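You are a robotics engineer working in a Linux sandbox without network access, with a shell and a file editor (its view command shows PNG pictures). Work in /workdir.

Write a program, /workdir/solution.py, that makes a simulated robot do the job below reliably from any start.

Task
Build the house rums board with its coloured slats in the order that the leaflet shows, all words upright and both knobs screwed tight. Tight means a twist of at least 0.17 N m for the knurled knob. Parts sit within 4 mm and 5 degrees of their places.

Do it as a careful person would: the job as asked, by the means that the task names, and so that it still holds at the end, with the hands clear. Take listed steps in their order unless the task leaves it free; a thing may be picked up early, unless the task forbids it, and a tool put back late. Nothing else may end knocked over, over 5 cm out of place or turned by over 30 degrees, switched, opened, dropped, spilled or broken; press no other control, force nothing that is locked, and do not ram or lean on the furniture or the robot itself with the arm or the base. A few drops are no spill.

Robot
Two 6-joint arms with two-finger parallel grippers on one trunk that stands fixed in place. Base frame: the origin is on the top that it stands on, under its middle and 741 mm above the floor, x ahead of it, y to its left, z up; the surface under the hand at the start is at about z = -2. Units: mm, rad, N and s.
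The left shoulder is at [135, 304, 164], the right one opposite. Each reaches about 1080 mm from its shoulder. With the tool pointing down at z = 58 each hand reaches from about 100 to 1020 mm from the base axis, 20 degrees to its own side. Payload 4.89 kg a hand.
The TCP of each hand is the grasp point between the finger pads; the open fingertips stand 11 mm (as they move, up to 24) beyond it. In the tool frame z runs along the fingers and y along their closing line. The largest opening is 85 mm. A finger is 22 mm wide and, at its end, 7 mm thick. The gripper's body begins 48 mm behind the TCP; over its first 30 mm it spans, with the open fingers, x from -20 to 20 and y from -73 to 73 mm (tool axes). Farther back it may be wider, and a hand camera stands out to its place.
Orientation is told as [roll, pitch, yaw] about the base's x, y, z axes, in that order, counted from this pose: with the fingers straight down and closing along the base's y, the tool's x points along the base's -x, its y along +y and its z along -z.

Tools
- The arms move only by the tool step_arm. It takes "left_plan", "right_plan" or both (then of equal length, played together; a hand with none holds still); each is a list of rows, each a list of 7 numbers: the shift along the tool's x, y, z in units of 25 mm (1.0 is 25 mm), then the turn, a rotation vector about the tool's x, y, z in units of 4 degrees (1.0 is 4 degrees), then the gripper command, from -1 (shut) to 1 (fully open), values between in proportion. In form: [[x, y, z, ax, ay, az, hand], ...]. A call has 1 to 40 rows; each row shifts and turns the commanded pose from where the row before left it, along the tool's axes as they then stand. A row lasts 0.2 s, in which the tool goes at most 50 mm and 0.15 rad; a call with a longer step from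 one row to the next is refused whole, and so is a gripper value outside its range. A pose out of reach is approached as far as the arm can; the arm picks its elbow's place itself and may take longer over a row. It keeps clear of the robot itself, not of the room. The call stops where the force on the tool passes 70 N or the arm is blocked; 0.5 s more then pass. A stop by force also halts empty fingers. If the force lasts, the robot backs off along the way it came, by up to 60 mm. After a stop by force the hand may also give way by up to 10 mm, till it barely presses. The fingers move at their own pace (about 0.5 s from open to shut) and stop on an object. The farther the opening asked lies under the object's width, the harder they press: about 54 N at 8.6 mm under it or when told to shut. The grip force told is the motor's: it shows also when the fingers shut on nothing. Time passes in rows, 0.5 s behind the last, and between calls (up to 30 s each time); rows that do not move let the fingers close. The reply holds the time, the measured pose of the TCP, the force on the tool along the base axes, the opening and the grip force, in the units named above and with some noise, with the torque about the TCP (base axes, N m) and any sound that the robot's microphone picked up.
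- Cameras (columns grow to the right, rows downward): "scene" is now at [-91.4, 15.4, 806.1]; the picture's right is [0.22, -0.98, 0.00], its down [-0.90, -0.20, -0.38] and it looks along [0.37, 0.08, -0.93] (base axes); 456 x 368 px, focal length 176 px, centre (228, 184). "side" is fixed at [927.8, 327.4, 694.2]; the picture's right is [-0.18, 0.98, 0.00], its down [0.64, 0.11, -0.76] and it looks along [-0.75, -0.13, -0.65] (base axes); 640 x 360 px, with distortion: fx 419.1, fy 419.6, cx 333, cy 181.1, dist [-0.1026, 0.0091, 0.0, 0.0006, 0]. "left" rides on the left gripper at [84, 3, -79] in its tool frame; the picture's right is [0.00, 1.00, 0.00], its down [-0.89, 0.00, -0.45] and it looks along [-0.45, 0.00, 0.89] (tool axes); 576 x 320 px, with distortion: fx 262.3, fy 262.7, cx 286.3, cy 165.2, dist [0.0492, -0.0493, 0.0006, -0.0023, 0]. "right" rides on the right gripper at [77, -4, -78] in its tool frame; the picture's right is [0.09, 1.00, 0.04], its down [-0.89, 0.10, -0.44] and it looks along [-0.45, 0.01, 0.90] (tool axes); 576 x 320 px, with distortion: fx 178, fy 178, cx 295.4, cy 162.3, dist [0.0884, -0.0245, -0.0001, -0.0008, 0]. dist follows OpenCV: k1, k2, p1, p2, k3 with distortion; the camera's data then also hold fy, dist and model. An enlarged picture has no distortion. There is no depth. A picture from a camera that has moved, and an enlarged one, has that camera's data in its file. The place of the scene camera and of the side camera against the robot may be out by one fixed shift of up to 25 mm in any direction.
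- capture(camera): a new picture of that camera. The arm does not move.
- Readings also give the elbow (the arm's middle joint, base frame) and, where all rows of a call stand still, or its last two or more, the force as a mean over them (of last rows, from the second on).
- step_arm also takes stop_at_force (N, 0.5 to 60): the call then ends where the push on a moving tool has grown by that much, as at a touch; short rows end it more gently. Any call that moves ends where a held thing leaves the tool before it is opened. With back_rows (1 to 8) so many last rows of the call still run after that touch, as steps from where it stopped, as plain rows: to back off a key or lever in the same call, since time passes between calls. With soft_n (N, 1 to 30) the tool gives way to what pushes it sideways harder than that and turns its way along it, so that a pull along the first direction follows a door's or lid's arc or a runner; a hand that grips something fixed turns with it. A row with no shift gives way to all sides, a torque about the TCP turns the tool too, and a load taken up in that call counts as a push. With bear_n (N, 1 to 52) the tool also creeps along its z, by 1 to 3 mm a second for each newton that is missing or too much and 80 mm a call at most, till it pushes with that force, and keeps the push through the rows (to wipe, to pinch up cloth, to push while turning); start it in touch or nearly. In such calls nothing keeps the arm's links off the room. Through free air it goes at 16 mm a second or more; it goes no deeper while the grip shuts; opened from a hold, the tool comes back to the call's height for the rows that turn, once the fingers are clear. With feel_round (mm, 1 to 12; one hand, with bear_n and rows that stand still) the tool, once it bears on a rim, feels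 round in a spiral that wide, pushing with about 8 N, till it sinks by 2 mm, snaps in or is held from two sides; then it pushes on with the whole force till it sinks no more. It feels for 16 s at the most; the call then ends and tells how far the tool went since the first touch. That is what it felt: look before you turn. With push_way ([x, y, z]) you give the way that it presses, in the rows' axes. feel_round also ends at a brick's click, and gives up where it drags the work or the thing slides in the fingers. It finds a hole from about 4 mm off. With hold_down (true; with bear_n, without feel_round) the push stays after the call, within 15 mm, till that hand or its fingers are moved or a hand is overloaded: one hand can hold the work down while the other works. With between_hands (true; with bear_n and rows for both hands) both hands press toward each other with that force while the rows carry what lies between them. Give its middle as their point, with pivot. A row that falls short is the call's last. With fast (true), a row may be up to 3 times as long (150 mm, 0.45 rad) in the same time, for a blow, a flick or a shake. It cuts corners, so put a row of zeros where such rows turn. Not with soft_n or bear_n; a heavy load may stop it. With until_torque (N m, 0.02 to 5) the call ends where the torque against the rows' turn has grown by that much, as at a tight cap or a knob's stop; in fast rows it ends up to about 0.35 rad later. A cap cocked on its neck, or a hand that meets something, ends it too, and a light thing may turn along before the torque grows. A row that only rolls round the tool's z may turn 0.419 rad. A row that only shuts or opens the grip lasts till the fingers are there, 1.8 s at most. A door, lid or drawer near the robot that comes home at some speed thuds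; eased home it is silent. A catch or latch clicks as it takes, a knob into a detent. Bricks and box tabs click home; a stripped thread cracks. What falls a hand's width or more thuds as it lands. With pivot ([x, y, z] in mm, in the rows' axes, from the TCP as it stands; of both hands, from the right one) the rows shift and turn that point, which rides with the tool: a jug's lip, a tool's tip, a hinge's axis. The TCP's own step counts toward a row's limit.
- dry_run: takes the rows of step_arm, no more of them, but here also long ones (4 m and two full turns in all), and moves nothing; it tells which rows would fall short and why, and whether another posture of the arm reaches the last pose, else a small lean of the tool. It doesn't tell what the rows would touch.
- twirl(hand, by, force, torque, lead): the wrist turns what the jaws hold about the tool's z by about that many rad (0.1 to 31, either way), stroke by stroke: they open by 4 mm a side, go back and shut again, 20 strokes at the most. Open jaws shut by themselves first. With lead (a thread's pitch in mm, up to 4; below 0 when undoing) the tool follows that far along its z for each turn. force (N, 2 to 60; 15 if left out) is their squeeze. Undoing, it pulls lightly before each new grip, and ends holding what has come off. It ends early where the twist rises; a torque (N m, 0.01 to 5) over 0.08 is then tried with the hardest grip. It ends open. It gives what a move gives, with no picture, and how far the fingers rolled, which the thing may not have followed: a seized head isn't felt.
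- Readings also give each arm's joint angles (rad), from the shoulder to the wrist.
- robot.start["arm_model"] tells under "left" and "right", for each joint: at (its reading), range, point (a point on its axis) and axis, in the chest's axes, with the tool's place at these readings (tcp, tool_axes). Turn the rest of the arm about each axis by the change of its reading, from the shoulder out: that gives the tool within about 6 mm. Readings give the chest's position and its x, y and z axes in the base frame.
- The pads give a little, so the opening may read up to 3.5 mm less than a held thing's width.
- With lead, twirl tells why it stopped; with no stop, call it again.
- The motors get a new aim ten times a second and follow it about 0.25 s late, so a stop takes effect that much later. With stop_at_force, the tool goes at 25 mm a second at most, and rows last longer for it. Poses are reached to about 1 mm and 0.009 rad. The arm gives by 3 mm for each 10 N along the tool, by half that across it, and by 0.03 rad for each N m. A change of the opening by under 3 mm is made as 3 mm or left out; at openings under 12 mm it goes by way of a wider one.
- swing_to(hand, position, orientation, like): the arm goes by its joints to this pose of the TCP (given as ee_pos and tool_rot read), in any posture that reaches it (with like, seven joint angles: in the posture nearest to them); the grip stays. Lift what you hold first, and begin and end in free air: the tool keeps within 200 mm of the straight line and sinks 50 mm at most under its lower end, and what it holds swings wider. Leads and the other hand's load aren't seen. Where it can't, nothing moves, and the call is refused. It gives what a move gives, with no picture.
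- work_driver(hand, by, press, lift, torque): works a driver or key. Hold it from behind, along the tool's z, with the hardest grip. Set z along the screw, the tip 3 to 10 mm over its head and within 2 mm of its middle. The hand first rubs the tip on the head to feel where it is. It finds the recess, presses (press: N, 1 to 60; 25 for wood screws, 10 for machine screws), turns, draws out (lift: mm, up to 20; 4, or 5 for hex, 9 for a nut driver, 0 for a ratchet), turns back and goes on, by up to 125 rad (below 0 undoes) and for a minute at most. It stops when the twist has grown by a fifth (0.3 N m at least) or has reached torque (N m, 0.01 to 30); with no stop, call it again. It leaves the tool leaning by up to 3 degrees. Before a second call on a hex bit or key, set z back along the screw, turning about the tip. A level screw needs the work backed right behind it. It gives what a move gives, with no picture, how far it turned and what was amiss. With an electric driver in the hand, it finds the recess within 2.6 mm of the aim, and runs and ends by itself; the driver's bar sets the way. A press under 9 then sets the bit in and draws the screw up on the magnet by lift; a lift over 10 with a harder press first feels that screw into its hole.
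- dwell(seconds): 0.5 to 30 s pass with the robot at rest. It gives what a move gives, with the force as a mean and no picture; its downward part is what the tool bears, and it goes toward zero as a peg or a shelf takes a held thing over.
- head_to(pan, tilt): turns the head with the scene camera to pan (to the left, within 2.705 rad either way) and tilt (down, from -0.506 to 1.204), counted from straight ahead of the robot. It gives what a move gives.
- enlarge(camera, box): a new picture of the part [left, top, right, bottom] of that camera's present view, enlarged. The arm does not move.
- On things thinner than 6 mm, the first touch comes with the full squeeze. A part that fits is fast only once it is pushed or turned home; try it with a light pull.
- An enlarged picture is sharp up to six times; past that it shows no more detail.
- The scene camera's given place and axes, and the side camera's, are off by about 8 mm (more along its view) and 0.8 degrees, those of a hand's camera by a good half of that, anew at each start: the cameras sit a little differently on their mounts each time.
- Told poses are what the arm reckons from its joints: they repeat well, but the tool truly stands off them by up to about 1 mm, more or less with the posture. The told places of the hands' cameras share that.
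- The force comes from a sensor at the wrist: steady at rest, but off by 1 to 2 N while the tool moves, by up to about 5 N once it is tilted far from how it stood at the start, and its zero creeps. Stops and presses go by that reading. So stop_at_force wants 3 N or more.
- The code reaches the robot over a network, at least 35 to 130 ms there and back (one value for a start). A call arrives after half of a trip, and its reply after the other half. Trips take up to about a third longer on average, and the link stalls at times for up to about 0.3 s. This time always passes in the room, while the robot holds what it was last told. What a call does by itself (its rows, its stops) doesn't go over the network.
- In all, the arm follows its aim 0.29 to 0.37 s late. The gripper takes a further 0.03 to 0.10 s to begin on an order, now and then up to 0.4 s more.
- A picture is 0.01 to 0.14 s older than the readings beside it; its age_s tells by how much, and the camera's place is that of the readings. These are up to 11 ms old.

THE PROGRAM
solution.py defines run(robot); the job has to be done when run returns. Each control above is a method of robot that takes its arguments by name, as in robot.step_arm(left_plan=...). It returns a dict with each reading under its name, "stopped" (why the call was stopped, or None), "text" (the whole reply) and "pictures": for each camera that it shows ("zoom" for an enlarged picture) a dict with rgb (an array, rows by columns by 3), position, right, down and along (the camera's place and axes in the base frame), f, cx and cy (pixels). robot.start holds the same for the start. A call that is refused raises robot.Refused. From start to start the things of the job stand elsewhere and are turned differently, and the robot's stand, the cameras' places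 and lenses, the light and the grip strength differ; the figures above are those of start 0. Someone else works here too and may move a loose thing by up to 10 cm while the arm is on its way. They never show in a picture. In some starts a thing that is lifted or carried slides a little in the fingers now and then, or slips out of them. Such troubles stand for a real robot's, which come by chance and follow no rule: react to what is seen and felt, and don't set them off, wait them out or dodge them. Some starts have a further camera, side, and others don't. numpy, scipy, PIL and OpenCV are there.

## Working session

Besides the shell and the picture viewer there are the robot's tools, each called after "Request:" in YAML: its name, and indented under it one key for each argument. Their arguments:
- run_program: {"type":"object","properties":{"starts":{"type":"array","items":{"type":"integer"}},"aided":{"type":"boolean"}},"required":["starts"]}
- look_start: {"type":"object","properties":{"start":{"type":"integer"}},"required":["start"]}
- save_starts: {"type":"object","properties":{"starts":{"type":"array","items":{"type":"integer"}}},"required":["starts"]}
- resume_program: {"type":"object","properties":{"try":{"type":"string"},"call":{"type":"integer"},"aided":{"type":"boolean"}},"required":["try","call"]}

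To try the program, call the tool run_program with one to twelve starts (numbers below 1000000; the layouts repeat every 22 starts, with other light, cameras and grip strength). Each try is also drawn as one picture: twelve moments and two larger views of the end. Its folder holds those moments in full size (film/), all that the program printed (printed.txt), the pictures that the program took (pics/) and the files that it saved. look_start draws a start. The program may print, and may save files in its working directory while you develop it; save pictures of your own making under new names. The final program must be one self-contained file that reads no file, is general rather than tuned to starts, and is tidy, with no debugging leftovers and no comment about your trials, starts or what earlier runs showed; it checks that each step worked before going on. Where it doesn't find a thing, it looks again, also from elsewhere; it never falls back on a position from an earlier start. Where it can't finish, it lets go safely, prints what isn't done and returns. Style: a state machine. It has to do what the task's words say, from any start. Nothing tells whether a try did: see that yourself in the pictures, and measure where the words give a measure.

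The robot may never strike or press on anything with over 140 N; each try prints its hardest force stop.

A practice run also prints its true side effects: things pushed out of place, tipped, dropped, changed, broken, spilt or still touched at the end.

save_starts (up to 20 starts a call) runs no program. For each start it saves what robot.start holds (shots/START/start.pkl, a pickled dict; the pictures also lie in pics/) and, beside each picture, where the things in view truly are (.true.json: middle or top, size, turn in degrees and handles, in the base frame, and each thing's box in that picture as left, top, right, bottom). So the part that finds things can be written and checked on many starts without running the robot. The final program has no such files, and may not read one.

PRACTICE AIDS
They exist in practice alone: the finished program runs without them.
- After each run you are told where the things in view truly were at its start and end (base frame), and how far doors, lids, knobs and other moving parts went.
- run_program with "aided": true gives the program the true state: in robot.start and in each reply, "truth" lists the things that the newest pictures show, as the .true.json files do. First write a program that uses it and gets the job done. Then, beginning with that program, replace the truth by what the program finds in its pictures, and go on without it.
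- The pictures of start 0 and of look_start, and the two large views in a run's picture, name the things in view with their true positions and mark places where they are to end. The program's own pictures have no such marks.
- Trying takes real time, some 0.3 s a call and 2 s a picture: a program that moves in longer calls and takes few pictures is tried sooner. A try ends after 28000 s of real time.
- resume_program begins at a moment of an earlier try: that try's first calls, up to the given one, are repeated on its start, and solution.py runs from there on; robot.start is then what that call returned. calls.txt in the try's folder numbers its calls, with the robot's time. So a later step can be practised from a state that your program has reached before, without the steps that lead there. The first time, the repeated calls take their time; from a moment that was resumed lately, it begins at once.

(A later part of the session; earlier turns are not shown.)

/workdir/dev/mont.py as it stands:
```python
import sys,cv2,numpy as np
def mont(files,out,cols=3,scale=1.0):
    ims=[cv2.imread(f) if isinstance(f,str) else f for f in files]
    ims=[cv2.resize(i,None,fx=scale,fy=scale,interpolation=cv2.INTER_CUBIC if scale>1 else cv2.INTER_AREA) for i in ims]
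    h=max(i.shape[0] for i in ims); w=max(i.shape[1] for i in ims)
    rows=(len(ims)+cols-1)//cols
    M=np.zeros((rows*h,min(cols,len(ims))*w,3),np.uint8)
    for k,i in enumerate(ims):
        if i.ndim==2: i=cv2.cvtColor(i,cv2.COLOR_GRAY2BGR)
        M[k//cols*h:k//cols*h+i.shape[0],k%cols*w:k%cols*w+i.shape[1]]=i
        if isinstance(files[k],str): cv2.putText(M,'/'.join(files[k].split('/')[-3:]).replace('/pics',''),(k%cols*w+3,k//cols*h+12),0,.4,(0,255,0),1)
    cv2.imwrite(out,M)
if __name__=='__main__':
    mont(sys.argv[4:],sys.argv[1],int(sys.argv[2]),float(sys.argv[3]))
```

```bash
cd /workdir && cat dev/src/60*.py dev/src/70*.py
```

```text
# ---------------------------------------------------------------------------------------- arms

UPPER_ARM, FOREARM, WRIST, SIDE_OFFSET, TOOL_LENGTH = 425.0, 392.0, 100.0, 134.0, 242.0
STRETCH = UPPER_ARM + FOREARM - 12
FINGERTIP = 24.0        # how far the shut fingers stand beyond the TCP
FULL_OPENING = 85.0
SKYLINE = 285.0         # nothing on the table is higher


class Setback(Exception):
    """A step did not work as planned."""


def hand_balls(opening, load=()):
    """Centres, in the tool's axes, and radii of balls that fill the gripper and the points of its load."""
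    back = 11 * (opening / FULL_OPENING) ** 2
    finger = [(-6, 4, 19 - back, 5), (6, 4, 19 - back, 5), (0, 7, -5, 12), (0, 18, -32, 19)]
    balls = [(x, side * (opening / 2 + y), z, r) for x, y, z, r in finger for side in (-1, 1)]
    balls += [(0, y, -68, 21) for y in (-48, -20, 20, 48)]
    balls += [(0, 0, z, 41) for z in (-135, -170, -205, -242)]
    balls += [(-44, y, z, 16) for y in (-6, 6) for z in (-99, -120)]
    balls += [(80, 0, -104, 22), (52, 0, -118, 12)]
    balls = np.array(balls + [(*point, 1) for point in load])
    return balls[:, :3], balls[:, 3]


class Arm:
    """One arm. Its polar coordinates are the wrist's azimuth, radius and height, and its three angles."""

    def __init__(self, robot, side):
        self.robot, self.side = robot, side
        self.sign = 1 if side == "right" else -1
        self.reply = robot.start
        self.base = np.add(robot.start["arm_model"][side]["point"][0], robot.start["chest position"])
        self.aim = self.pose
        self.opening = FULL_OPENING
        self.load = None
        self.parked = False
        self.camera = Camera(robot, side, self)

    def reading(self, name):
        return np.array(self.reply[f"{self.side}_{name}"], float)

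    @property
    def pose(self):
        return Pose(self.reading("ee_pos"), Rotation.from_euler("xyz", self.reading("tool_rot")).as_matrix() @ DOWN)

    @property
    def width(self):
        return float(self.reading("width"))

    # The arm's shape.

    def polar(self, pose):
        x, y, height = pose(-TOOL_LENGTH * Z) - self.base
        radius = np.sqrt(max(x * x + y * y - SIDE_OFFSET ** 2, 1.0))
        azimuth = wrap(np.arctan2(y, x) - self.sign * np.arctan2(SIDE_OFFSET, radius))
        angles = Rotation.from_matrix(turn(-azimuth * Z) @ pose.R @ DOWN).as_euler("YXZ")
        return np.array([azimuth, radius, height, *angles])

    def from_polar(self, polar):
        azimuth, radius, height, *angles = polar
        wrist = Pose((radius, self.sign * SIDE_OFFSET, height), Rotation.from_euler("YXZ", angles).as_matrix() @ DOWN)
        return upright(self.base, azimuth) @ wrist @ Pose(TOOL_LENGTH * Z)

    @staticmethod
    def forearm_end(polar):
        return np.array([polar[1], 0, polar[2]]) - WRIST * turn(polar[3] * Y) @ X

    def spans(self, pose):
        polar = self.polar(pose)
        return polar[1] > 130 and length(self.forearm_end(polar)) < STRETCH and (abs(polar[3:]) < (1.9, 1.2, 2.95)).all()

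    def balls(self, pose, opening, load=()):
        """Centres and radii of balls that fill the hand and the arm."""
        centres, radii = hand_balls(opening, load)
        polar = self.polar(pose)
        end = self.forearm_end(polar)
        bend = (UPPER_ARM ** 2 + length(end) ** 2 - FOREARM ** 2) / (2 * UPPER_ARM * length(end))
        elbow = UPPER_ARM * turn(-np.arccos(np.clip(bend, -1, 1)) * Y) @ unit(end)
        side = self.sign * SIDE_OFFSET * Y
        wrist = side + (polar[1], 0, polar[2])
        links = [(side, elbow + side, 62), (elbow, end, 45), (end - 0.1 * side, end + side, 43),
                 (wrist + 1.15 * (end + side - wrist), wrist, 43)]
        frame = upright(self.base, polar[0])
        return (np.vstack([pose(centres), *(frame(np.linspace(a, b, 9)) for a, b, _ in links)]),
                np.concatenate([radii, *(np.full(9, radius) for _, _, radius in links)]))

    def hand_solids(self):
        """Blocks around what the hand's own camera sees of the gripper."""
        half = self.width / 2
        tip = FINGERTIP - 11 * (self.width / FULL_OPENING) ** 2
        solids = [Box(self.pose, (-22, -45, -110), (22, 45, -48))]
        for side in (-1, 1):
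            solids += [Box(self.pose, (-13, side * (half - 1.5), tip - 45), (13, side * (half + 16), tip)),
                       Box(self.pose, (-20, side * (half - 1.5), -90), (20, side * (half + 42), tip - 36)),
                       Box(self.pose, (-21, side * half / 2, -90), (21, side * 76, tip - 52))]
        return solids

    def solids(self):
        """Blocks around the whole arm."""
        balls = zip(*self.balls(self.pose, self.width))
        return self.hand_solids() + [Box(Pose(centre, self.pose.R), [-r] * 3, [r] * 3) for centre, r in balls if r > 15]

    @property
    def load_points(self):
        return self.load.local(self.load.skin) if self.load else ()

    # Ways through the air.

    def route(self, start, goal, load=(), floor=SKYLINE, stride=1.0):
        """Poses that lead up till hand and load are above the floor, round to over the goal, and down to it."""
        centres, radii = hand_balls(0, load)

        def deficit(pose):
            return max(0, floor - (pose(centres)[:, 2] - radii).min())

        def way_up(pose):
            polar, rise = self.polar(pose), deficit(pose)
            x, _, z = self.forearm_end(polar)
            straight = np.clip(np.sqrt(max(STRETCH ** 2 - x * x, 0)) - z, 0, rise)
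            inward = max(0, x - np.sqrt(max(STRETCH ** 2 - (z + rise) ** 2, 0)))
            return [polar + (0, 0, straight, 0, 0, 0), polar + (0, -inward, rise, 0, 0, 0)]

        out, back = way_up(start), way_up(goal)
        spot = [np.array([other[0], *end[1:5], (end[5] + other[5]) / 2])    # upright, the arm turns on the spot
                for end, other in ((out[1], back[1]), (back[1], out[1])) if end[2] > 720 and end[1] < 200]
        poses = [self.from_polar(out[0])]
        for a, b in itertools.pairwise([*out, *spot, *back[::-1]]):
            azimuth, radius, height, *angles = abs(b - a)
            way = length([azimuth * (max(a[1], b[1]) + 50), radius, height])
            count = int(np.ceil(max(way / 42, abs((b - a)[[0, 5]].sum()) / 0.135, azimuth / 0.12,
                                    length(angles[:2]) / 0.1, angles[2] / 0.2) / stride))
            stretch = [self.from_polar(polar) for polar in np.linspace(a, b, count + 1)[1:]]
            aloft = a is not out[0] and b is not back[0]
            poses += [pose.shifted(aloft * deficit(pose) * Z) for pose in stretch]
        return [*poses, goal]

    def _rows(self, poses):
        rows, last = [], self.aim
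        for pose in poses:
            step = last.inverse() @ pose
            row = [*step.p / 25, *np.degrees(turn_vector(step.R)) / 4, 2 * self.opening / FULL_OPENING - 1]
            rows.append([float(value) for value in row])
            last = pose
        return rows

    def can_follow(self, poses):
        return "short" not in self.robot.dry_run(**{f"{self.side}_plan": self._rows(poses)})["text"]

    # Moves.

    def _step(self, poses, **options):
        self.parked = False
        self.reply = self.robot.step_arm(**{f"{self.side}_plan": self._rows(poses)}, **options)
        return self.reply["stopped"]

    def follow(self, corners, step=45.0, angle=0.14, **options):
        """Moves through the poses, by that much a row at most. Returns why it stopped early, or None."""
        poses = [self.aim]
        for corner in corners:
            start = poses[-1]
            count = int(max(length(corner.p - start.p) / step, start.angle_to(corner) / angle) + 0.99)
            poses += [start.toward(corner, (index + 1) / count) for index in range(count)]
        for batch in (poses[index:index + 40] for index in range(1, len(poses), 40)):
            goal, stopped = batch[-1], self._step(batch, **options)
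            if stopped or length(self.pose.p - goal.p) > 5 or self.pose.angle_to(goal) > 0.05:
                steady = self.aim.angle_to(goal) < 0.02 and self.aim.angle_to(self.pose) < 0.02
                self.aim = Pose(self.pose.p, self.aim.R if steady else self.pose.R)
                return stopped or "out of reach"
            self.aim = goal.toward(self.pose, 0.3)
        return None

    def move(self, *corners, **options):
        stopped = self.follow(corners, **options)
        if stopped:
            raise Setback(f"the {self.side} arm: {stopped}")

    def travel(self, goal, floor=SKYLINE):
        self.move(*self.route(self.aim, goal, self.load_points, floor))

    def feel(self, *corners, force=5, step=5.0):
        """Moves slowly through the poses. Returns whether it touched something on the way."""
        stopped = self.follow(corners, step, stop_at_force=force)
        if stopped and "force" not in stopped:
            raise Setback(f"the {self.side} arm: {stopped}")
        return bool(stopped)

    def rise(self, height, step=6.0):
        self.move(self.aim.shifted(height * Z), step=step)

    def grip(self, opening):
        self.opening = opening
        self._step([self.aim])
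        return self.width

    def twirl(self, **options):
        self.reply = self.robot.twirl(hand=self.side, **options)
        self.aim, self.opening = self.pose, self.width
        return self.reply["stopped"]

    def bear(self, depth, angle=0.0):
        """Leans along the tool on what it holds fast, and turns it clockwise. Returns the torque at rest."""
        goal = self.aim @ Pose(depth * Z, turn(angle * Z))
        stopped = self._step([self.aim.toward(goal, 0.5), goal, goal])
        self.aim = self.pose if stopped else goal
        if stopped:
            raise Setback(f"the {self.side} arm: {stopped}")
        return self.reading("moment")[2]

    def park(self):
        if not self.parked:
            self.travel(self.from_polar([1.9 * self.sign, 190, 738, 0, 0, 0]))
            self.parked = True


# ------------------------------------------------------------------------ the steps of the build

# tool: the TCP's pose in the part's axes. direct: whether the part can be put in with this grip.
Grip = namedtuple("Grip", "tool width cost direct")
# seat: where the part is to go, in the step's frame. final: into the board, not just to a handier place.
Plan = namedtuple("Plan", "arm grip seat final")

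HALF_TURNS = (0, np.pi)
LEANS = np.radians((0, -20, 20, -40, 40))
FINGER_ROOM = 19.0      # by how much the fingers open wider than the part
BETWEEN_POSTS = 82.0    # how far under the posts' shoulders the TCP can go


class Step:
    """One part's way to its seat."""
    spins = HALF_TURNS      # the ways in which the part may be turned on its seat
    release = 0.0           # height over the seat at which the part is let go
    look_height = 6.0       # height over the entry from which the joint is seen well
    play = 2.5              # how far the part may be off and still go in

    def __init__(self, bench, part, name, place, entry):
        self.bench, self.part, self.name = bench, part, name
        self.size = bench.size[0]
        self.place = self.size * np.array(place)
        self.entry = self.size * entry      # height over the seat at which the part meets the board
        self.home = part.pose               # where the part was last taken from
        self.done = False

    @property
    def frame(self):
        return self.bench.foot.pose

    @property
    def seats(self):
        return [upright(self.place, spin) for spin in self.spins]

    def seated(self, height=3.5):
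        """Whether the part is in its place, or at most that far over it."""
        misses = [(self.frame @ seat).inverse() @ self.part.pose for seat in self.seats]
        return any(length(miss.p[:2]) < 4 and abs(miss.p[2]) < height and miss.angle_to(Pose()) < 0.08 for miss in misses)

    def grip(self, place, yaw, lean, direct):
        """A grip at that place of the part, raised where the fingertips would come too near its lowest edge."""
        part = self.part
        tool = fingers_down(place, yaw, lean)
        width = self.size * abs(tool.R[:, 1]) @ (part.shape.high - part.shape.low)
        tips = (part.pose @ tool)(rectangle(22, 0, FINGERTIP))[:, 2].min()
        floor = part.holder.corners[:, 2].max() if part.holder is self.bench.slat_block else part.corners[:, 2].min()
        return Grip(tool.shifted(max(0, floor + 2.5 - tips) * part.pose.R[2]), width, 3 * abs(lean), direct)

    def joint(self):
        """Points around what is to be seen as the part goes in."""
        return self.part.corners

    def fit_joint(self, views, also):
        self.bench.refine(self.bench.foot, views, (1, 1, 0, 0, 0, 0), (3, 2, 1), also=also)


class PostStep(Step):
    play = 0.9

    def __init__(self, bench, part, name, side):
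        super().__init__(bench, part, name, (side * SOCKET_PLACE, 0, SOCKET_FLOOR), FOOT_HEIGHT - SOCKET_FLOOR)
        self.spins = (np.pi if side > 0 else 0,)

    def grips(self):
        place = (self.size * POST_HEIGHT - 4) * Z
        return [self.grip(place, quarter * np.pi / 2, lean, True) for quarter in range(4) for lean in LEANS]

    def joint(self):
        return self.part.at(rectangle(40, 40, -5))


class SlatStep(Step):
    OFFSET = 19.5       # held this far off its middle, the slat lets gripper and camera in between the posts

    def __init__(self, bench, part, name, row):
        height = FOOT_HEIGHT + row * SLAT_HEIGHT
        super().__init__(bench, part, name, (0, 0, height), SOCKET_FLOOR + POST_HEIGHT - height)
        self.release = max(0.0, self.entry - BETWEEN_POSTS - 35.5)

    def grips(self):
        return [self.grip(x * heading(spin) + 35.5 * np.cos(lean) * Z, spin, lean, (x, lean) == (self.OFFSET, 0))
                for spin in HALF_TURNS for x in (-65, -25, self.OFFSET, 65) for lean in LEANS]


class RailStep(Step):
    def __init__(self, bench, part, name):
        super().__init__(bench, part, name, (0, 0, SOCKET_FLOOR + POST_HEIGHT), STUD_TOP - POST_HEIGHT)

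    def grips(self):
        return [self.grip(x * X, spin, lean, x == 0) for spin in HALF_TURNS for x in (0, -45, 45) for lean in LEANS]


class KnobStep(Step):
    spins = np.radians(range(0, 360, 30))
    look_height = 28.0
    play = 1.8

    def __init__(self, bench, part, name, post):
        self.post, self.tight = post, False
        thread = STUD_TOP - POST_HEIGHT - RAIL_HEIGHT
        super().__init__(bench, part, name, -thread * Z, thread)

    @property
    def frame(self):
        return Pose(self.post.at(np.array([STUD_PLACE, 0, STUD_TOP])))

    def seated(self, height=3.5):
        miss = self.part.pose.p - self.frame(self.place)
        return length(miss[:2]) < 4 and abs(miss[2]) < height

    def grips(self):
        return [self.grip(FINGERTIP * np.sin(lean) * heading(spin), spin, lean, lean == 0)._replace(width=self.size * KNOB_WIDTH)
                for spin in self.spins for lean in LEANS]

    def joint(self):
        return np.vstack([self.part.corners, self.frame(rectangle(30, 30, -10))])

    def fit_joint(self, views, also):
        """The rail can hold a post aslant in its socket."""
        super().fit_joint(views[1:], also)
        self.bench.refine(self.post, views, (0, 0, 0, 0.015, 0.015, 0), (5, 3, 1.5, 1), self.post.pose)
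```

```bash
cd /workdir && cat dev/src/80*.py
```

```text
# ------------------------------------------------------------------------------------- the job

HOVER = 75.0            # from this far over its grip a part is looked at
TIGHT = 0.27            # N m; well over the 0.17 that is asked, since the reading is noisy
PATIENCE = 8            # setbacks in a row
IN_HAND = (1.5, 0.3, 2.0, 0.005, 0.02, 0.004)       # how a held part may be off, in the tool's axes
HEAD_DRIFT = (3, 3, 3, 0.002, 0.002, 0)
NUDGES = [(0, 0), (0, 0), (1, 0), (-1, 0), (0, 1), (0, -1), (1, 1), (-1, -1), (1, -1), (-1, 1), (2, 0), (-2, 0)]
WORK_AREA = np.array([(-60, -330, 0), (-60, 330, 0), (150, 600, 0), (150, -500, 0), (650, 600, 0), (550, -400, 230.0)])
LOOKOUTS = np.array([(130, 0, 0), (-40, 180, 0), (-40, -180, 0), (330, 0, 0), (530, 0, 0),
                     (330, 350, 0), (330, -350, 0), (550, 350, 0), (550, -350, 0.0)])


class Job:
    """The state machine. Each state is a method that returns the next one, or raises a Setback."""

    def __init__(self, robot):
        self.robot = robot
        self.arms = [Arm(robot, "right"), Arm(robot, "left")]
        self.head = Camera(robot, "scene")
        self.bench = Bench()
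        self.calibrated = []        # cameras
        self.steps = []
        self.wanted = []            # the slats' shades in the leaflet, from the lowest up
        self.plan = None
        self.tries = 0              # at putting in the part that is held
        self.setbacks = 0

    def run(self):
        state = self.find_foot
        while state:
            try:
                state = state()
            except (Setback, self.robot.Refused) as setback:
                print(f"Setback: {setback}")
                self.setbacks += 1
                state = self.recover if self.setbacks <= PATIENCE else self.finish

    @property
    def step(self):
        return next((step for step in self.steps if not step.done), None)

    # Judging poses and ways.

    def strain(self, arm, pose, opening=FULL_OPENING, but=(), load=()):
        """How awkward a pose is for the arm; infinite where it can't be taken."""
        if not (arm.spans(pose) and arm.spans(pose.shifted(HOVER * Z))):
            return np.inf
        centres, radii = arm.balls(pose, opening, load)
        gaps = self.bench.gaps(centres, radii, but)
        if gaps.min() < 1 or (centres[:, 2] - radii)[radii > 1].min() < self.bench.table + 1:
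            return np.inf
        _, radius, _, _, _, twist = arm.polar(pose)
        return (np.maximum(1 - gaps / 25, 0) ** 2).sum() + ((radius - 480) / 300) ** 2 + (twist / 3) ** 4

    def reaches(self, arm, goal, but=(), load=(), start=None):
        """Whether the way from the start, or from where the arm is, to the goal is open."""
        way = arm.route(start or arm.aim, goal, load, stride=1.5)
        if min(self.bench.gaps(*arm.balls(pose, 0, load), but).min() for pose in way[:-1]) < 0:
            return False
        for other in self.arms:
            if other is not arm:
                other.park()
        return arm.can_follow(arm.route(arm.aim, goal, load, stride=3))

    def look_at(self, target, distance, yaws, lean=0.0):
        """Brings a hand's camera to where it sees the target past the fingers. Returns the camera."""
        offset = Pose((0.29 * distance - 80, 0, 79 - 0.96 * distance))
        poses = [fingers_down(target, yaw, lean) @ offset for yaw in yaws]
        options = [(self.strain(arm, pose) + 2 * arm.parked, arm, pose) for arm in self.arms for pose in poses]
        for cost, arm, pose in sorted(options, key=first):
            if np.isfinite(cost) and not arm.load and self.reaches(arm, pose):
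                arm.opening = FULL_OPENING
                arm.travel(pose)
                return arm.camera
        return None

    def head_view(self, parts):
        view = self.head.close_up(np.vstack([part.corners for part in parts]))
        view.covers = [solid for arm in self.arms if not arm.parked for solid in arm.solids()]
        return view

    # States: calibrating the cameras on the foot.

    def find_foot(self):
        bench = self.bench
        for arm in self.arms:
            arm.park()
        self.robot.head_to(pan=0.0, tilt=1.15)
        view = self.head.mosaic(WORK_AREA)
        bench.forget()
        bench.find_leaflet(self.head)
        bench.find_size(view)
        if not bench.find(bench.foot, view):
            raise Setback("the foot is not to be seen")
        bench.find(bench.post_block, view)
        return self.calibrate_hand

    def calibrate_hand(self):
        """Views of the foot from all sides tell the camera's place but for its height; the fingers tell that."""
        bench, foot = self.bench, self.bench.foot
        arm = self.arms[len(self.calibrated)]
        arm.camera.error[:] = 0
        arm.opening = FULL_OPENING
        middle = level(foot.pose.p) + bench.table * Z
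        azimuth = arm.polar(fingers_down(middle))[0]
        sweep = [fingers_down(middle + 160 * Z, azimuth + twist) for twist in np.linspace(-2.4, 2.4, 17)]
        low = 170 if all(np.isfinite(self.strain(arm, pose)) for pose in sweep) else 230
        views, places, fingers = [], [], []
        for twist, height in ((-2.36, 300), (-2.36, low), (-0.79, low), (0.79, low), (2.36, low), (2.36, low + 130)):
            arm.travel(fingers_down(middle + height * Z, azimuth + twist), 0 if views else SKYLINE)
            view = arm.camera.close_up(foot.corners, 25 if views else 50)
            bench.search(foot, view, foot.pose.p, NEARBY)
            if bench.refine(foot, [view], (6, 6, 15, 0, 0, 0.03), (10, 6, 3)) < 0.6:
                raise Setback("the foot is not where it was")
            lift = (bench.table - foot.pose.p[2]) * Z
            view.shift(lift)
            foot.pose = foot.pose.shifted(lift)
            views.append(view)
            places.append(foot.pose.p)
            if height == low:
                fingers.append(arm.camera.finger_view())
        foot.pose = Pose(np.mean(places[1:5], 0), foot.pose.R)
        for view, place in zip(views[1:5], places[1:5]):
            view.shift((foot.pose.p - place) / 4)
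        bench.refine(foot, views, reaches=(12, 8, 4, 2, 1.5), also=[
            numbers_freedom(bench.size, [0.04]), numbers_freedom(arm.camera.error, (6, 6, 6, 0.01, 0.01, 0.01))])
        if min(bench.support([foot], view) for view in views) < 0.6:
            raise Setback("the views of the foot don't agree")
        lift = finger_depth(fingers) / (len(self.calibrated) + 1)
        self.calibrated.append(arm.camera)
        for camera in self.calibrated:
            camera.error[:3] -= camera.mount.R.T @ (lift * Z)
        bench.table += lift
        foot.pose = foot.pose.shifted(lift * Z)
        arm.park()
        return self.calibrate_hand if len(self.calibrated) < 2 else self.calibrate_head

    def calibrate_head(self):
        bench, foot = self.bench, self.bench.foot
        view, true = self.head.close_up(foot.corners, 60), foot.pose
        bench.forget()
        bench.search(foot, view, true.p, NEARBY)
        shift, foot.pose = true.p - foot.pose.p, true
        if length(shift) > 70:
            self.calibrated.pop()
            raise Setback("head and hand see the foot in different places")
        view.shift(shift)
        fit([foot], [view], [numbers_freedom(self.head.error, (10, 10, 20, 0.008, 0.008, 0.01))], reaches=(10, 6, 3))
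        bench.track(foot, view)
        self.calibrated.append(self.head)
        return self.survey

    # States: finding out how things stand.

    def survey(self):
        bench = self.bench
        for arm in self.arms:
            arm.park()
        view = self.head.mosaic(WORK_AREA)
        if bench.leaflet in bench.missing or bench.support([bench.leaflet], view) < LEAST_SUPPORT:
            bench.find_leaflet(self.head)
        for part in bench.known([bench.leaflet]):
            if not part.holder and bench.refine(part, [view]) < 0.65:
                bench.lose(part)
        for part in bench.parts[1:]:
            if part in bench.missing:
                bench.find(part, view, guesses=self.guesses(part))
        return self.choose if self.steps else self.read

    def guesses(self, part):
        """Where a part that is missing may well be."""
        step = self.step
        own = [step.home, *(step.frame @ seat for seat in step.seats[:1])] if step and step.part is part else []
        return [part.pose] if part.pose.p[2] < 5 and not own else own

    def look_around(self):
        """Looks with the hands' cameras for what the head doesn't see."""
        bench = self.bench
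        for spot in LOOKOUTS:
            camera = self.look_at(spot, 420, np.radians(range(0, 360, 45)))
            if camera:
                view = camera.capture()
                for part in bench.parts[1:]:
                    if part in bench.missing:
                        bench.find(part, view, spot, NEARBY, guesses=self.guesses(part))
            if not set(bench.missing) - {bench.leaflet}:
                return self.choose if self.steps else self.read
        raise Setback(f"not to be found: {', '.join(part.name for part in bench.missing)}")

    def read(self):
        """Takes the slats' order from the leaflet and lists the steps."""
        bench = self.bench
        if {bench.slat_block, bench.post_block} & set(bench.missing):
            return self.look_around
        page = bench.find_leaflet(self.head)
        view = self.head.close_up(bench.slat_block.corners, 25)
        if not page or bench.refine(bench.slat_block, [view]) < LEAST_SUPPORT:
            raise Setback("the leaflet or the slats are not to be seen")
        offered = bench.slat_shades(view)
        self.wanted = bench.drawn_shades(page, SLATS_IN_STEPS)
        order = pair_colours(self.wanted, offered)
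        if order != pair_colours(bench.drawn_shades(page, SLATS_IN_RESULT), offered):
            raise Setback("the leaflet's pictures don't agree")
        self.steps = [PostStep(bench, post, f"post {index + 1}", 2 * index - 1) for index, post in enumerate(bench.posts)]
        self.steps += [SlatStep(bench, bench.slats[index], f"slat {row + 1}", row) for row, index in enumerate(order)]
        self.steps += [RailStep(bench, bench.rail, "rail")]
        self.steps += [KnobStep(bench, knob, f"knob {index + 1}", bench.posts[index]) for index, knob in enumerate(bench.knobs)]
        self.setbacks = 0
        return self.choose

    # States: fetching a part.

    def choose(self):
        """Picks arm, grip and seat. A part that no arm can put in from where it is goes to a free place first."""
        step, part = self.step, self.step.part
        if {part, part.holder, self.bench.foot} & set(self.bench.missing):
            return self.look_around
        if part.holder not in self.arms and step.seated() and part.shape is not KNOB:
            return self.check
        self.plan = self.best_plan(True) or self.best_plan(False)
        if not self.plan:
            raise Setback(f"no arm reaches the {part.name}")
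        return self.carry if self.plan.arm.load else self.approach

    def best_plan(self, final):
        bench, step, part = self.bench, self.step, self.step.part
        held = part.holder in self.arms
        grips = [self.plan.grip._replace(tool=part.local.inverse())] if held else step.grips()
        seats = step.seats if final else [step.frame.inverse() @ place for place in bench.free_places(part)]
        aside = [part, *bench.with_riders(bench.foot)] if final else [part]
        options = []
        for arm, grip in itertools.product([part.holder] if held else self.arms, grips):
            pick, load, opening = part.pose @ grip.tool, grip.tool.inverse()(part.skin), grip.width + FINGER_ROOM
            if final and not grip.direct:
                continue
            cost = 0 if held else grip.cost + self.strain(arm, pick, opening, [part])
            for seat in seats if np.isfinite(cost) else ():
                place = step.frame @ seat.shifted(final * step.release * Z) @ grip.tool
                options.append((cost + self.strain(arm, place, opening, aside, load), Plan(arm, grip, seat, final), pick, place, load))
        beyond = []     # picks that have proved to be out of reach
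        for cost, plan, pick, place, load in sorted(options, key=first):
            if np.isinf(cost) or pick in beyond:
                continue
            if not (held or self.reaches(plan.arm, pick, [part])):
                beyond.append(pick)
            elif self.reaches(plan.arm, place, aside, load, pick):
                return plan
        return None

    def sight(self, arm, part):
        """Fits a part that waits to be taken to pictures from the hand. Returns how far its grip has moved."""
        bench = self.bench
        before = part.pose @ self.plan.grip.tool
        if not bench.track(part.holder or part, arm.camera.capture()):
            raise Setback(f"the {(part.holder or part).name} is not where it was")
        view, start, tries = arm.camera.close_up(part.corners, 15), part.pose, []
        for spin in HALF_TURNS if part.shape is POST else (0,):
            part.pose = start @ upright(0 * Z, spin)
            tries.append((bench.refine(part, [view], (2, 2, 0, 0, 0, 0.02), (3, 2, 1)), part.pose))
        support, part.pose = max(tries, key=first)
        after = part.pose @ self.plan.grip.tool
        moved = length(after.p - before.p) + (part.shape is not KNOB) * 50 * after.angle_to(before)
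        if support < 0.45 and moved < 15:
            raise Setback(f"the {part.name} is not where it was")
        return moved

    def approach(self):
        arm, grip, part = self.plan.arm, self.plan.grip, self.step.part
        arm.opening = grip.width + FINGER_ROOM
        arm.travel((part.pose @ grip.tool).shifted(HOVER * Z))
        return self.grasp if self.sight(arm, part) < 15 else self.choose

    def grasp(self):
        arm, grip, step, part = self.plan.arm, self.plan.grip, self.step, self.step.part
        if arm.feel(part.pose @ grip.tool):
            raise Setback(f"the fingers met something on the way to the {part.name}")
        if self.sight(arm, part) > 6:
            raise Setback(f"the {part.name} has moved")
        self.tries = 0
        if part.shape is KNOB and step.seated(step.entry):
            return self.screw
        if abs(arm.grip(0) - grip.width) > 3.5:
            raise Setback(f"the fingers missed the {part.name}")
        # The pads centre and square the part between them; along them it stays as it stood.
        miss = arm.pose.inverse() @ part.pose @ grip.tool
        step.home, arm.load, part.holder = part.pose, part, arm
        part.local = Pose(miss.p * (1, 0, 1), turn(turn_vector(miss.R) * Y)) @ grip.tool.inverse()
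        arm.rise(36)
        return self.carry

    # States: putting it in.

    @property
    def seat(self):
        return self.step.frame @ self.plan.seat

    @property
    def height(self):
        """Of the part over its seat."""
        return self.step.part.pose.p[2] - self.seat.p[2]

    def tool_for(self, height):
        """The tool's pose that holds the part at a height over its seat."""
        return self.seat.shifted(height * Z) @ self.step.part.local.inverse()

    def shift_to(self, height):
        """The same by a mere shift, which the arm makes more exactly."""
        return self.plan.arm.aim.shifted(self.seat.p + height * Z - self.step.part.pose.p)

    def fit_in_hand(self, views):
        """Finds how the part sits in the fingers, in which it may have slid. A touch has told its height."""
        arm, part = self.plan.arm, self.step.part
        spread = np.multiply(IN_HAND, (1, 1, not self.tries, *[part.shape is not KNOB] * 3))
        start, tries = part.pose, []
        for slide in (0,) if self.tries else (0, 5, 10, 15):
            part.pose = start.shifted(-slide * Z)
            self.bench.refine(part, views, spread, (3, 2, 1), arm.pose)
            support = np.mean([self.bench.support([part], view) for view in views])
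            tries.append((support - 0.003 * length(part.pose.p - start.p), part.pose))
        part.pose = max(tries, key=first)[1]

    def carry(self):
        """Takes the part to beside the board, and looks at both from there."""
        bench, arm, step = self.bench, self.plan.arm, self.step
        if not self.plan.final:
            return self.set_down
        clear = bench.table + step.size * (SOCKET_FLOOR + STUD_TOP) + 30 - self.seat.p[2]
        sides = [self.tool_for(clear) @ Pose(side * 55 * Y) for side in (-1, 1)]
        sides.sort(key=lambda pose: length(level(pose.p) - WORK_MIDDLE))
        arm.travel(next((pose for pose in sides if self.reaches(arm, pose, [step.part], arm.load_points)), self.tool_for(clear)))
        before, view = self.seat, arm.camera.capture()
        if not bench.track(bench.foot, view):
            raise Setback("the foot is not where it was")
        if length(self.seat.p - before.p) > 15:
            return self.choose
        views = [view, self.head_view([step.part, *bench.with_riders(bench.foot)])]
        bench.refine(bench.foot, views, also=[numbers_freedom(self.head.error, HEAD_DRIFT)])
        self.tries = 0
        self.fit_in_hand(views)
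        arm.move(self.tool_for(clear))
        return self.align

    def align(self):
        bench, arm, step = self.bench, self.plan.arm, self.step
        if arm.feel(self.shift_to(step.entry + step.look_height)):
            arm.rise(step.look_height)
        views = [arm.camera.close_up(step.joint()), arm.camera.capture(),
                 self.head_view([step.part, *bench.with_riders(bench.foot)])]
        step.fit_joint(views, [numbers_freedom(self.head.error, HEAD_DRIFT)])
        if max(bench.support(bench.landmarks(bench.foot), view) for view in views[1:]) < LEAST_SUPPORT:
            raise Setback("the foot is not where it was")
        self.fit_in_hand(views)
        if self.tool_for(0).angle_to(arm.pose) > 0.015:
            arm.feel(self.tool_for(step.entry + step.look_height))
        return self.insert

    def insert(self):
        """One try. Where the part lands on the rim, the next try looks again and aims a little aside."""
        arm, step = self.plan.arm, self.step
        nudge = step.play * turn(arm.aim.yaw * Z) @ (*NUDGES[self.tries], 0)
        if not arm.feel(self.shift_to(step.entry + 3).shifted(nudge)):
            arm.feel(self.shift_to(step.entry - 8).shifted(nudge), force=4, step=3)
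        if self.height < step.entry - 1.8:
            if step.part.shape is KNOB:
                self.tries = 0
                return self.screw
            arm.feel(arm.aim.shifted(((step.release or -5) - self.height) * Z), force=8)
            if self.height < step.release + 8:
                return self.release
        step.part.pose = step.part.pose.shifted(min(0, step.entry - self.height) * Z)
        arm.rise(step.entry + 4 - self.height)
        self.tries += 1
        if self.tries == len(NUDGES):
            raise Setback(f"the {step.part.name} does not go in")
        return self.align

    def screw(self):
        """Runs the knob down its thread."""
        arm = self.plan.arm
        arm.load = None
        self.step.part.give_to(self.bench.foot)
        self.tries += 1
        if self.tries > 7:
            raise Setback("the knob does not get tight")
        return self.tighten if arm.twirl(by=20, lead=1.0, torque=0.15) else self.screw

    def tighten(self):
        """Turns on bit by bit till the twist is there, leaning on the board so that it doesn't turn along."""
        arm = self.plan.arm
        arm.travel(fingers_down(arm.aim.p, arm.polar(arm.aim)[0] + 1.8), 0)
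        if abs(arm.grip(0) - self.plan.grip.width) > 3.5:
            raise Setback("the knob is not between the fingers")
        twists = [0, arm.bear(7)]
        while np.mean(twists[-2:]) < TIGHT and len(twists) < 30:
            twists.append(arm.bear(0, 0.12))
        arm.bear(-7, -0.02)
        self.step.tight = np.mean(twists[-2:]) >= TIGHT
        return self.release if self.step.tight else self.screw

    def release(self):
        arm, step = self.plan.arm, self.step
        arm.grip(self.plan.grip.width + FINGER_ROOM)
        arm.load = None
        step.part.give_to(self.bench.foot if self.plan.final else None)
        step.part.pose = self.seat
        arm.rise(max(40, step.entry + 10) if self.plan.final else 40, step=15)
        return self.check if self.plan.final else self.choose

    def set_down(self):
        arm = self.plan.arm
        arm.travel(self.tool_for(45))
        self.tries = 0
        self.fit_in_hand([arm.camera.capture(), self.head_view([arm.load])])
        if not arm.feel(self.tool_for(30), self.tool_for(-5), force=4, step=3) or self.height > 6:
            raise Setback(f"the {arm.load.name} does not stand on the table")
        return self.release

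    # States: checking, and ending.

    def board_views(self):
        """The board aslant from the front or the back, and from the head."""
        bench, foot = self.bench, self.bench.foot
        board = [*bench.with_riders(foot), *([self.step.part] if self.step else [])]
        yaws = foot.pose.yaw + np.radians((90, -90))
        camera = self.look_at(foot.at(110 * Z), 340, yaws, -0.45) or self.look_at(foot.at(110 * Z), 340, yaws)
        views = [camera.close_up(np.vstack([part.corners for part in board]))] if camera else []
        views.append(self.head_view(board))
        if not bench.track(foot, views[0]):
            raise Setback("the foot is not where it was")
        bench.refine(foot, views, also=[numbers_freedom(self.head.error, HEAD_DRIFT)])
        return views

    def sits_well(self, step, views):
        part, board = step.part, Pose(step.part.middle, self.bench.foot.pose.R)
        self.bench.refine(part, views, (step.play, 0.6 * step.play, 3, 0.004, 0.01, 0.01), (5, 3, 2), board)
        return step.seated() and max(self.bench.support([part], view) for view in views) > LEAST_SUPPORT

    def check(self):
        step = self.step
        step.part.give_to(self.bench.foot)
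        if not self.sits_well(step, self.board_views()):
            step.part.give_to(None)
            raise Setback(f"{step.name} does not sit in its place")
        step.done, self.setbacks = True, 0
        return self.choose if self.step else self.inspect

    def inspect(self):
        views = self.board_views()
        for step in self.steps:
            step.done = self.sits_well(step, views)
        return self.finish

    def recover(self):
        """Frees the hands, and starts again with a look at how things stand now."""
        for arm in self.arms:
            if arm.load and abs(arm.grip(0) - self.plan.grip.width) > 5:
                self.bench.lose(arm.load)
                arm.load = None
            if not arm.parked:
                if not arm.load and arm.opening == 0:
                    arm.grip(min(arm.width + FINGER_ROOM, FULL_OPENING))
                arm.follow([arm.aim.shifted(40 * Z)], step=6)
        return self.survey if self.head in self.calibrated else self.find_foot

    def finish(self):
        """Puts down what is still held, clears the hands away, and tells what isn't done."""
        for arm in self.arms:
            with suppress(Setback, self.robot.Refused):
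                if arm.load:
                    self.plan = self.best_plan(False)
                    if self.plan:
                        arm.travel(self.tool_for(45))
                    arm.feel(arm.aim.shifted((self.bench.table - 5 - arm.load.corners[:, 2].min()) * Z))
                if arm.opening == 0:
                    arm.grip(min(arm.width + FINGER_ROOM, FULL_OPENING))
                arm.load = None
                arm.park()
        undone = [step.name for step in self.steps if not step.done] if self.steps else ["all of the board"]
        print(f"Not done: {', '.join(undone)}." if undone else "The board is built.")


def run(robot):
    Job(robot).run()
```

```bash
cd /workdir && cat dev/lib.py dev/lg.sh dev/sh.py; cat dev/t_knob.py dev/t_knob2.py; ls; ls runs 2>/dev/null | tail -30
```

```text
import glob,pickle,sys,time
sys.path.insert(0,'/workdir/dev')
for _f in sorted(glob.glob('/workdir/dev/src/*.py')): exec(compile(open(_f).read(),_f,'exec'))
from mont import mont
np.set_printoptions(precision=2,suppress=True,linewidth=200)
def data(s): return pickle.load(open(f'/workdir/dev/data/{s}.pkl','rb'))
def pic(d,err):
    cov=[]
    for p,R,h in d.get('covers',[]):
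        b=Box(Pose(),-h,h); b.inward=Pose(p,R); cov.append(b)
    return Picture(d,err,cov)
def things(D,n): return [t for t in D['truth'] if n in t['name']]
def tpose(t): return upright([*t['centre'][:2],t['foot_top_z'][0]],np.radians(t['yaw']))
def overlay(p,parts,k=1,others=(),text=''):
    im=cv2.resize(p.rgb[:,:,::-1],None,fx=k,fy=k,interpolation=cv2.INTER_CUBIC)
    sol=[s for q in [*parts,*others] for s in q.solids]
    for q in parts:
        m=Match(q,p,sol,1); g=(m.merits*np.exp(-(m.offsets/1.6)**2/2)).max(1)
        for u,v in zip(m.pixels,g): cv2.circle(im,tuple(int(round((x*k-.5)*8)) for x in u),7,(0,255,0) if v>.4 else (255,0,255),-1,cv2.LINE_AA,3)
    cv2.putText(im,text,(3,12),0,.45,(0,255,255)); return im
Picture.colours=lambda self,points:sample(self.rgb.astype(np.float32), self.project(points))
Match.support=property(lambda m:m.hits/max(1,len(m.points)))
def shots(run): return pickle.load(open(f'/workdir/runs/{run}/shots.pkl','rb'))
def scene(d):
    P=pic(dict(d,rgb=cv2.imdecode(d['png'],1)),d['error'].copy()); B=Bench(); B.size[:]=d['size']; B.table=d['table']
    for q,(p,R,sz,mis,h) in zip(B.parts,d['parts']):
        q.holder=None; q.pose=Pose(p,R); q.size[:]=sz
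        if mis: B.missing.append(q)
    for q,(p,R,sz,mis,h) in zip(B.parts,d['parts']):
        q.give_to(next((o for o in B.parts if o.name==h),None)); q.held=h if h in('left','right') else None
    return P,B
#!/bin/bash
# lg.sh run from to
sed -n "/$2/,/${3:-NEVER}/p" /workdir/runs/$1/log.txt | sed "s/step_arm //; s/{'stop_at_force': \([0-9.]*\)}/F\1/; s/stopped in row \([0-9]*\) .*force on the tool changed.*/TOUCH/; s/tilt est 0.0 true 0//; s/, /,/g; s/  */ /g; s/\[ /[/g; s/ \]/]/g" | cut -c1-${W:-190}
from lib import *
# sh.py cols scale run:n[,n..][r]   (r = raw)
ims=[]
for a in sys.argv[3:]:
    run,ns=a.split(':'); S=shots(run)
    for n in ns.split(','):
        raw=n.endswith('r'); d=[d for d in S if d['n']<=int(n.rstrip('r'))][-1]; P,B=scene(d)
        ims.append(overlay(P,[] if raw else B.known(),float(sys.argv[2]),text=f"{run} #{d['n']} {d['state']}"))
mont(ims,'/workdir/dev/m.png',int(sys.argv[1]),1)
from lib import *
from scipy.optimize import minimize
V=[]
for r in('021_start0','021_start6','021_start9'):
    S=shots(r)
    for k in(1,2):
        for st,i in((f'approach knob {k}',1),(f'grasp knob {k}',1),(f'check knob {k}',0)):
            L=[d for d in S if d['state']==st]
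            if len(L)>i:
                P,B=scene(L[i]); V.append((st,P,B,B.knobs[k-1],B.knobs[k-1].pose))
def shape(r0,z0,r1,z1,h):
    dome=[circle(r1*np.cos(a),z1+(h-z1)*np.sin(a),count=40) for a in np.linspace(0,1.4,6)]
    return Shape([block(15,15,13.8)],[dome[0]],[[circle(r0,z0,count=40),*dome]])
def score(p,show=False):
    sh=shape(*p); tot=[]; ims=[]
    for st,P,B,K,p0 in V:
        K.shape=sh; K.pose=p0; fit([K],[P],[K.freedom([2,2,0,0,0,0])],reaches=(2,1))
        m=Match(K,P,[],1); s=np.median(P.pixels_per_mm(K.pose.p[None])); tot.append((m.merits*np.exp(-(m.offsets/s/.35)**2/2)).max(1).mean())
        if show:
            im=overlay(P,[K],1); u=P.project(K.middle).astype(int); w=int(20*s); im=cv2.getRectSubPix(overlay(P,[K],3),(6*w,6*w),tuple(3.*u)); ims.append(cv2.resize(im,(300,300)))
    if show: mont(ims,'m.png',5,1); print(np.round(tot,2))
    return -np.mean(tot)
p=[11.8,2.7,12.25,13.8,17.8]; print(score(p))
r=minimize(score,p,method='Nelder-Mead',options=dict(maxfev=160,initial_simplex=np.vstack([p,p+np.diag([-.4,-1,-.4,-1,1])]))); print(r.x,r.fun); score(r.x,True)
exec(open('t_knob.py').read().split('def score')[0])
for r in ('018_start2','018_start4'):
    S=shots(r)
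    for st in('approach knob 1','grasp knob 1','approach knob 2','grasp knob 2'):
        d=[d for d in S if d['state']==st][-1]; P,B=scene(d); V.append((st,P,B,B.knobs[int(st[-1])-1],B.knobs[int(st[-1])-1].pose))
V=[v for v in V if 'check' not in v[0]]
print([ (t['size'],t['foot_top_z']) for t in things(data(2),'knob')+things(data(5),'knob')+things(data(0),'knob')])
for dz,r in((-2,12.6),(0,12.45),(2,12.3),(4,12.15)):
    sh=shape(r,2.16+dz,r,11.67+dz,16.2+dz); R=[]
    for st,P,B,K,p0 in V:
        K.shape=sh; K.pose=p0; sz=K.size.copy(); K.size=sz.copy(); fit([K],[P],[K.freedom([3,3,0,0,0,0]),numbers_freedom(K.size,[.05])],reaches=(3,2,1)); R.append((K.pose.p,unit(level(P.pose.p-K.pose.p)),K.size[0]/sz[0])); K.size=sz
    d=[(b[0]-a[0])@a[1] for a,b in zip(R[::2],R[1::2])]; print(dz,np.round(d,2),np.mean(d).round(2),np.mean([a[2] for a in R[::2]]).round(3),np.mean([a[2] for a in R[1::2]]).round(3))
__pycache__
dev
pics
runs
shots
solution.py
start0
014_start12
014_start13
014_start14
014_start15
014_start16
014_start17
014_start18
014_start19
014_start20
014_start21
015_start2
016_start2
017_start2
018_start0
018_start10
018_start12
018_start14
018_start15
018_start2
018_start3
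018_start4
018_start5
018_start6
018_start8
018_start9
019_start9
020_start2
021_start0
021_start6
021_start9
```

```bash
cd /workdir && bash dev/lg.sh 021_start6 "== approach knob 1" "== choose knob 2"; echo; bash dev/lg.sh 021_start0 "== approach knob" "== recover" | tail -40
```

```text
== approach knob 1 call 297 t 470
 #298 r [352.9,-184.1,98.1] [0.007,0.004,0.52] [0.1,0.3,-0.1] [-0.05,0.01,0.03] 43.5
 search knob 0.88 moved [-1.6 0.1 0.] [0. 0. -0.3] ERR [-0.7 -0.2 0.2] yaw 81.7 knur
 refine knob 0.87 moved [0.9 0.1 0.] [0. 0. -0.] ERR [0.2 -0.1 0.2] yaw 81.6 knur
== grasp knob 1 call 300 t 477
 #301 r F5 [352.1,-183.9,22.5] [0.0,0.006,0.522] [-0.4,-0.2,0.4] [0.02,-0.05,0.01] 43.5
 search knob 0.81 moved [-0. 0.2 0.] [0. 0. 0.3] ERR [0.2 0.1 0.2] yaw 81.9 knur
 refine knob 0.82 moved [0.5 0.1 0.] [0. 0. 0.] ERR [0.7 0.3 0.2] yaw 81.9 knur
 #304 r [352.2,-183.9,22.6] [0.0,0.005,0.52] [-0.2,0.1,0.4] [-0.03,-0.04,0.01] 23.9
 #305 r [352.5,-183.8,58.9] [0.0,0.007,0.52] [-0.1,-0.2,-1.1] [0.03,0.0,-0.01] 23.9
== carry knob 1 call 305 t 485
 #307 r [402.0,158.5,280.4] [0.003,0.004,1.043] [0.4,-0.8,-0.6] [0.1,0.06,0.02] 23.9
 search foot 0.83 moved [0.5 -0.3 0.] [0. 0. -0.4] ERR [-0.2 0.3 -0.1] yaw -0.7 boar
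 refine foot 0.76 moved [0.1 0.1 0.] [0. 0. 0.3] ERR [-0.1 0.3 -0.1] yaw -0.4 boar
 refine knob 0.71 moved [0.7 0.1 -1.4] [-0. 0. 0.] ERR [2.1 0.6 -1.4] yaw 81.8 tilt est 0.2 true 0 knur
 refine knob 0.72 moved [1.1 0.2 3.1] [-0. 0. 0.] ERR [2.4 0.7 -1.8] yaw 81.8 tilt est 0.2 true 0 knur
 refine knob 0.47 moved [0.3 0. -4.8] [-0. 0. 0.] ERR [1.7 0.5 -14.8] yaw 81.8 tilt est 0.2 true 0 knur
 refine knob 0.47 moved [1.1 0.4 -0.9] [-0. 0. 0.] ERR [2.5 0.9 -15.8] yaw 81.8 tilt est 0.2 true 0 knur
 #310 r [353.4,185.0,281.3] [0.003,0.004,1.043] [0.3,-0.3,-0.8] [0.05,0.05,0.0] 23.9
 #311 r F5 [352.5,185.2,280.8] [0.003,0.004,1.043] [0.0,0.0,-0.8] [0.0,0.0,0.01] 23.9
 refine foot 0.73 moved [0.3 -0.4 0.] [0. 0. 0.] ERR [0.1 -0.1 -0.1] yaw -0.4 boar
 refine post 0.38 moved [0. 0. -0.] [-0.2 -0. -0.] ERR [0.3 -0.5 0.] yaw -0.1 tilt est 0.2 true 0 groo
 refine knob 0.77 moved [0. -0.1 0.5] [-0. -0. -0.] ERR [1.6 0.5 -1.5] yaw 81.8 tilt est 0.2 true 0 knur
 refine knob 0.77 moved [0.3 0. 5.2] [-0. -0. -0.] ERR [1.8 0.6 -1.7] yaw 81.8 tilt est 0.2 true 0 knur
 refine knob 0.39 moved [1. 0.5 -1.2] [-0. -0. -0.] ERR [2.5 1.1 -13.2] yaw 81.8 tilt est 0.2 true 0 knur
 refine knob 0.24 moved [1.3 0.4 -0.4] [-0. -0. -0.] ERR [2.8 1. -17.3] yaw 81.8 tilt est 0.2 true 0 knur
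== insert knob 1 call 314 t 493
 #315 r F5 [353.5,185.2,254.7] [0.003,0.004,1.043] [-0.2,-0.4,-0.2] [0.04,-0.04,0.01] 23.9
 #316 r F4 [353.4,185.2,248.0] [0.002,0.004,1.043] [0.2,0.1,0.6] [0.01,-0.02,0.01] 23.9 TOUCH
== screw knob 1 call 316 t 498
 #317 twirl r {'by': 20,'lead': 1.0,'torque': 0.15} [355.9,186.7,244.8] [-0.004,0.0,-1.728] [-0.5,0.2,0.0] [-0.04,-0.05,0.01] 36.8 fingers rolled: 18.5 strokes: 7
== screw knob 1 call 317 t 562
 #318 twirl r {'by': 20,'lead': 1.0,'torque': 0.15} [354.6,186.9,242.1] [-0.017,-0.003,-1.724] [0.2,0.0,-0.5] [0.0,0.03,0.01] 36.0 fingers rolled: 15.708 strokes: 6
== screw knob 1 call 318 t 626
 #319 twirl r {'by': 20,'lead': 1.0,'torque': 0.15} [356.2,186.6,240.8] [0.012,0.024,0.607] [-0.5,-0.1,-0.2] [0.01,-0.05,0.0] 36.0 fingers rolled: 7.941 strokes: 5 stopped: the twist at the 
== tighten knob 1 call 319 t 672
 #320 r [356.0,186.7,241.0] [-0.002,-0.001,2.707] [0.4,-0.1,0.1] [0.01,0.06,0.01] 36.0
 #321 r [355.9,186.7,241.2] [-0.002,0.0,2.707] [-0.2,-0.4,0.4] [0.01,-0.02,0.0] 23.9
 #322 r [356.1,187.1,241.1] [-0.002,0.0,2.707] [-0.9,-1.0,14.4] [-0.12,0.1,-0.01] 23.9
 #323 r [356.5,186.7,240.5] [-0.002,0.004,2.604] [-0.7,-1.1,12.6] [-0.24,0.13,0.39] 23.9
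 #324 r [356.7,186.1,240.4] [0.0,0.004,2.48] [0.7,-1.6,12.8] [-0.32,0.07,0.37] 24.4
 #325 r [355.9,186.1,240.7] [-0.001,0.005,2.489] [0.4,-0.4,-0.2] [-0.01,-0.08,0.02] 24.4
== release knob 1 call 325 t 683
 #326 r [356.8,187.1,241.2] [0.0,0.002,2.489] [0.0,-0.1,-0.1] [0.0,0.01,0.0] 43.3
 #327 r [356.6,186.9,281.2] [0.0,0.002,2.489] [-0.3,0.1,-0.7] [-0.03,-0.03,-0.01] 43.3
== check knob 1 call 327 t 686
 #329 r [233.4,92.9,322.7] [-0.002,-0.45,0.044] [0.3,0.7,-0.1] [-0.07,0.05,-0.06] 85.3
 search foot 0.82 moved [-0.2 0.7 0.] [0. 0. -0.6] ERR [-0.1 0.7 -0.1] yaw -0.9 boar
 refine foot 0.77 moved [-0. 0. 0.] [0. 0. -0.] ERR [-0.1 0.7 -0.1] yaw -0.9 boar
 refine knob 0.68 moved [0.5 -0.5 -0.1] [0.1 -0. -0.] ERR [3.2 -0.3 -0.3] yaw -19.6 tilt est 0.1 true 0 knur
== choose knob 2 call 331 t 691

 refine knob 0.31 moved [1.6 -0.7 0.] [-0. 0. 0.] ERR [-51.5 253.1 216.4] yaw -68.5 tilt est 0.2 true 0 knur
!! Setback('the knob is not where it was')
== recover knob 1 call 351 t 530
== approach knob 1 call 360 t 538
 #361 r [249.1,162.3,316.4] [0.0,0.004,-0.009] [-0.7,-0.1,0.1] [0.03,-0.11,-0.01] 42.0
 search foot 0.82 moved [-0.2 -1.4 0.] [0. 0. 0.6] ERR [0.8 -0. 0.8] yaw 0.0 boar
 refine knob 0.32 moved [0.3 -0.1 0.] [-0. 0. 0.] ERR [-51.8 253. 216.4] yaw -68.7 tilt est 0.2 true 0 knur
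!! Setback('the knob is not where it was')
== recover knob 1 call 363 t 545
== approach knob 1 call 372 t 554
 #373 r [249.3,162.4,315.7] [0.003,0.0,-0.005] [-0.9,-0.6,0.4] [0.1,-0.14,-0.01] 42.0
 search foot 0.82 moved [-0.1 -1.4 0.] [0. 0. 0.4] ERR [0.9 0. 0.8] yaw -0.2 boar
 refine knob 0.32 moved [-0.2 -0.3 0.] [-0. 0. 0.] ERR [-52.5 252.8 216.4] yaw -68.8 tilt est 0.2 true 0 knur
!! Setback('the knob is not where it was')
== recover knob 1 call 375 t 560
== approach knob 1 call 384 t 569
 #385 r [249.2,162.3,316.6] [-0.002,0.006,-0.007] [-0.8,-0.6,0.4] [0.1,-0.12,0.0] 42.0
 search foot 0.79 moved [-0.2 -0.9 0.] [0. 0. 0.4] ERR [0.8 0.5 0.8] yaw -0.2 boar
 refine knob 0.32 moved [-0.1 -0.5 0.] [-0. 0. 0.] ERR [-52.5 252.9 216.4] yaw -68.8 tilt est 0.2 true 0 knur
!! Setback('the knob is not where it was')
== recover knob 1 call 387 t 576
== approach knob 1 call 396 t 584
 #397 r [249.1,162.1,317.1] [0.002,0.002,-0.003] [-0.7,-0.9,0.2] [0.14,-0.11,-0.01] 42.0
 search foot 0.81 moved [0.1 -1. 0.] [0. 0. 0.2] ERR [1.1 0.4 0.8] yaw -0.4 boar
 refine knob 0.31 moved [-0.3 -0.2 0.] [-0. 0. 0.] ERR [-53.6 252.7 216.4] yaw -69.0 tilt est 0.2 true 0 knur
!! Setback('the knob is not where it was')
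== recover knob 1 call 399 t 591
== approach knob 1 call 408 t 600
 #409 r [248.5,162.1,317.5] [0.003,0.001,-0.007] [-0.7,0.2,0.4] [-0.02,-0.1,-0.02] 42.0
 search foot 0.81 moved [-0. -1.5 0.] [0. 0. 0.3] ERR [1. -0.1 0.8] yaw -0.3 boar
 refine knob 0.32 moved [0.2 0.6 -0.] [-0. 0. 0.] ERR [-52.7 252.8 216.4] yaw -68.8 tilt est 0.2 true 0 knur
!! Setback('the knob is not where it was')
== recover knob 1 call 411 t 606
== approach knob 1 call 420 t 615
 #421 r [249.8,161.7,317.2] [-0.002,0.006,-0.005] [-0.6,0.3,-0.2] [-0.02,-0.09,-0.01] 42.0
 search foot 0.83 moved [-0.4 -1.4 0.] [0. 0. 0.5] ERR [0.6 -0. 0.8] yaw -0.1 boar
 refine knob 0.32 moved [0.5 0.2 -0.] [-0. 0. 0.] ERR [-51.8 253.1 216.4] yaw -68.6 tilt est 0.2 true 0 knur
!! Setback('the knob is not where it was')
== finish knob 1 call 423 t 622
 #424 r [-128.1,-284.8,658.5] [-0.004,-0.004,1.899] [-0.3,-0.1,0.4] [0.02,-0.05,-0.02] 42.0
```

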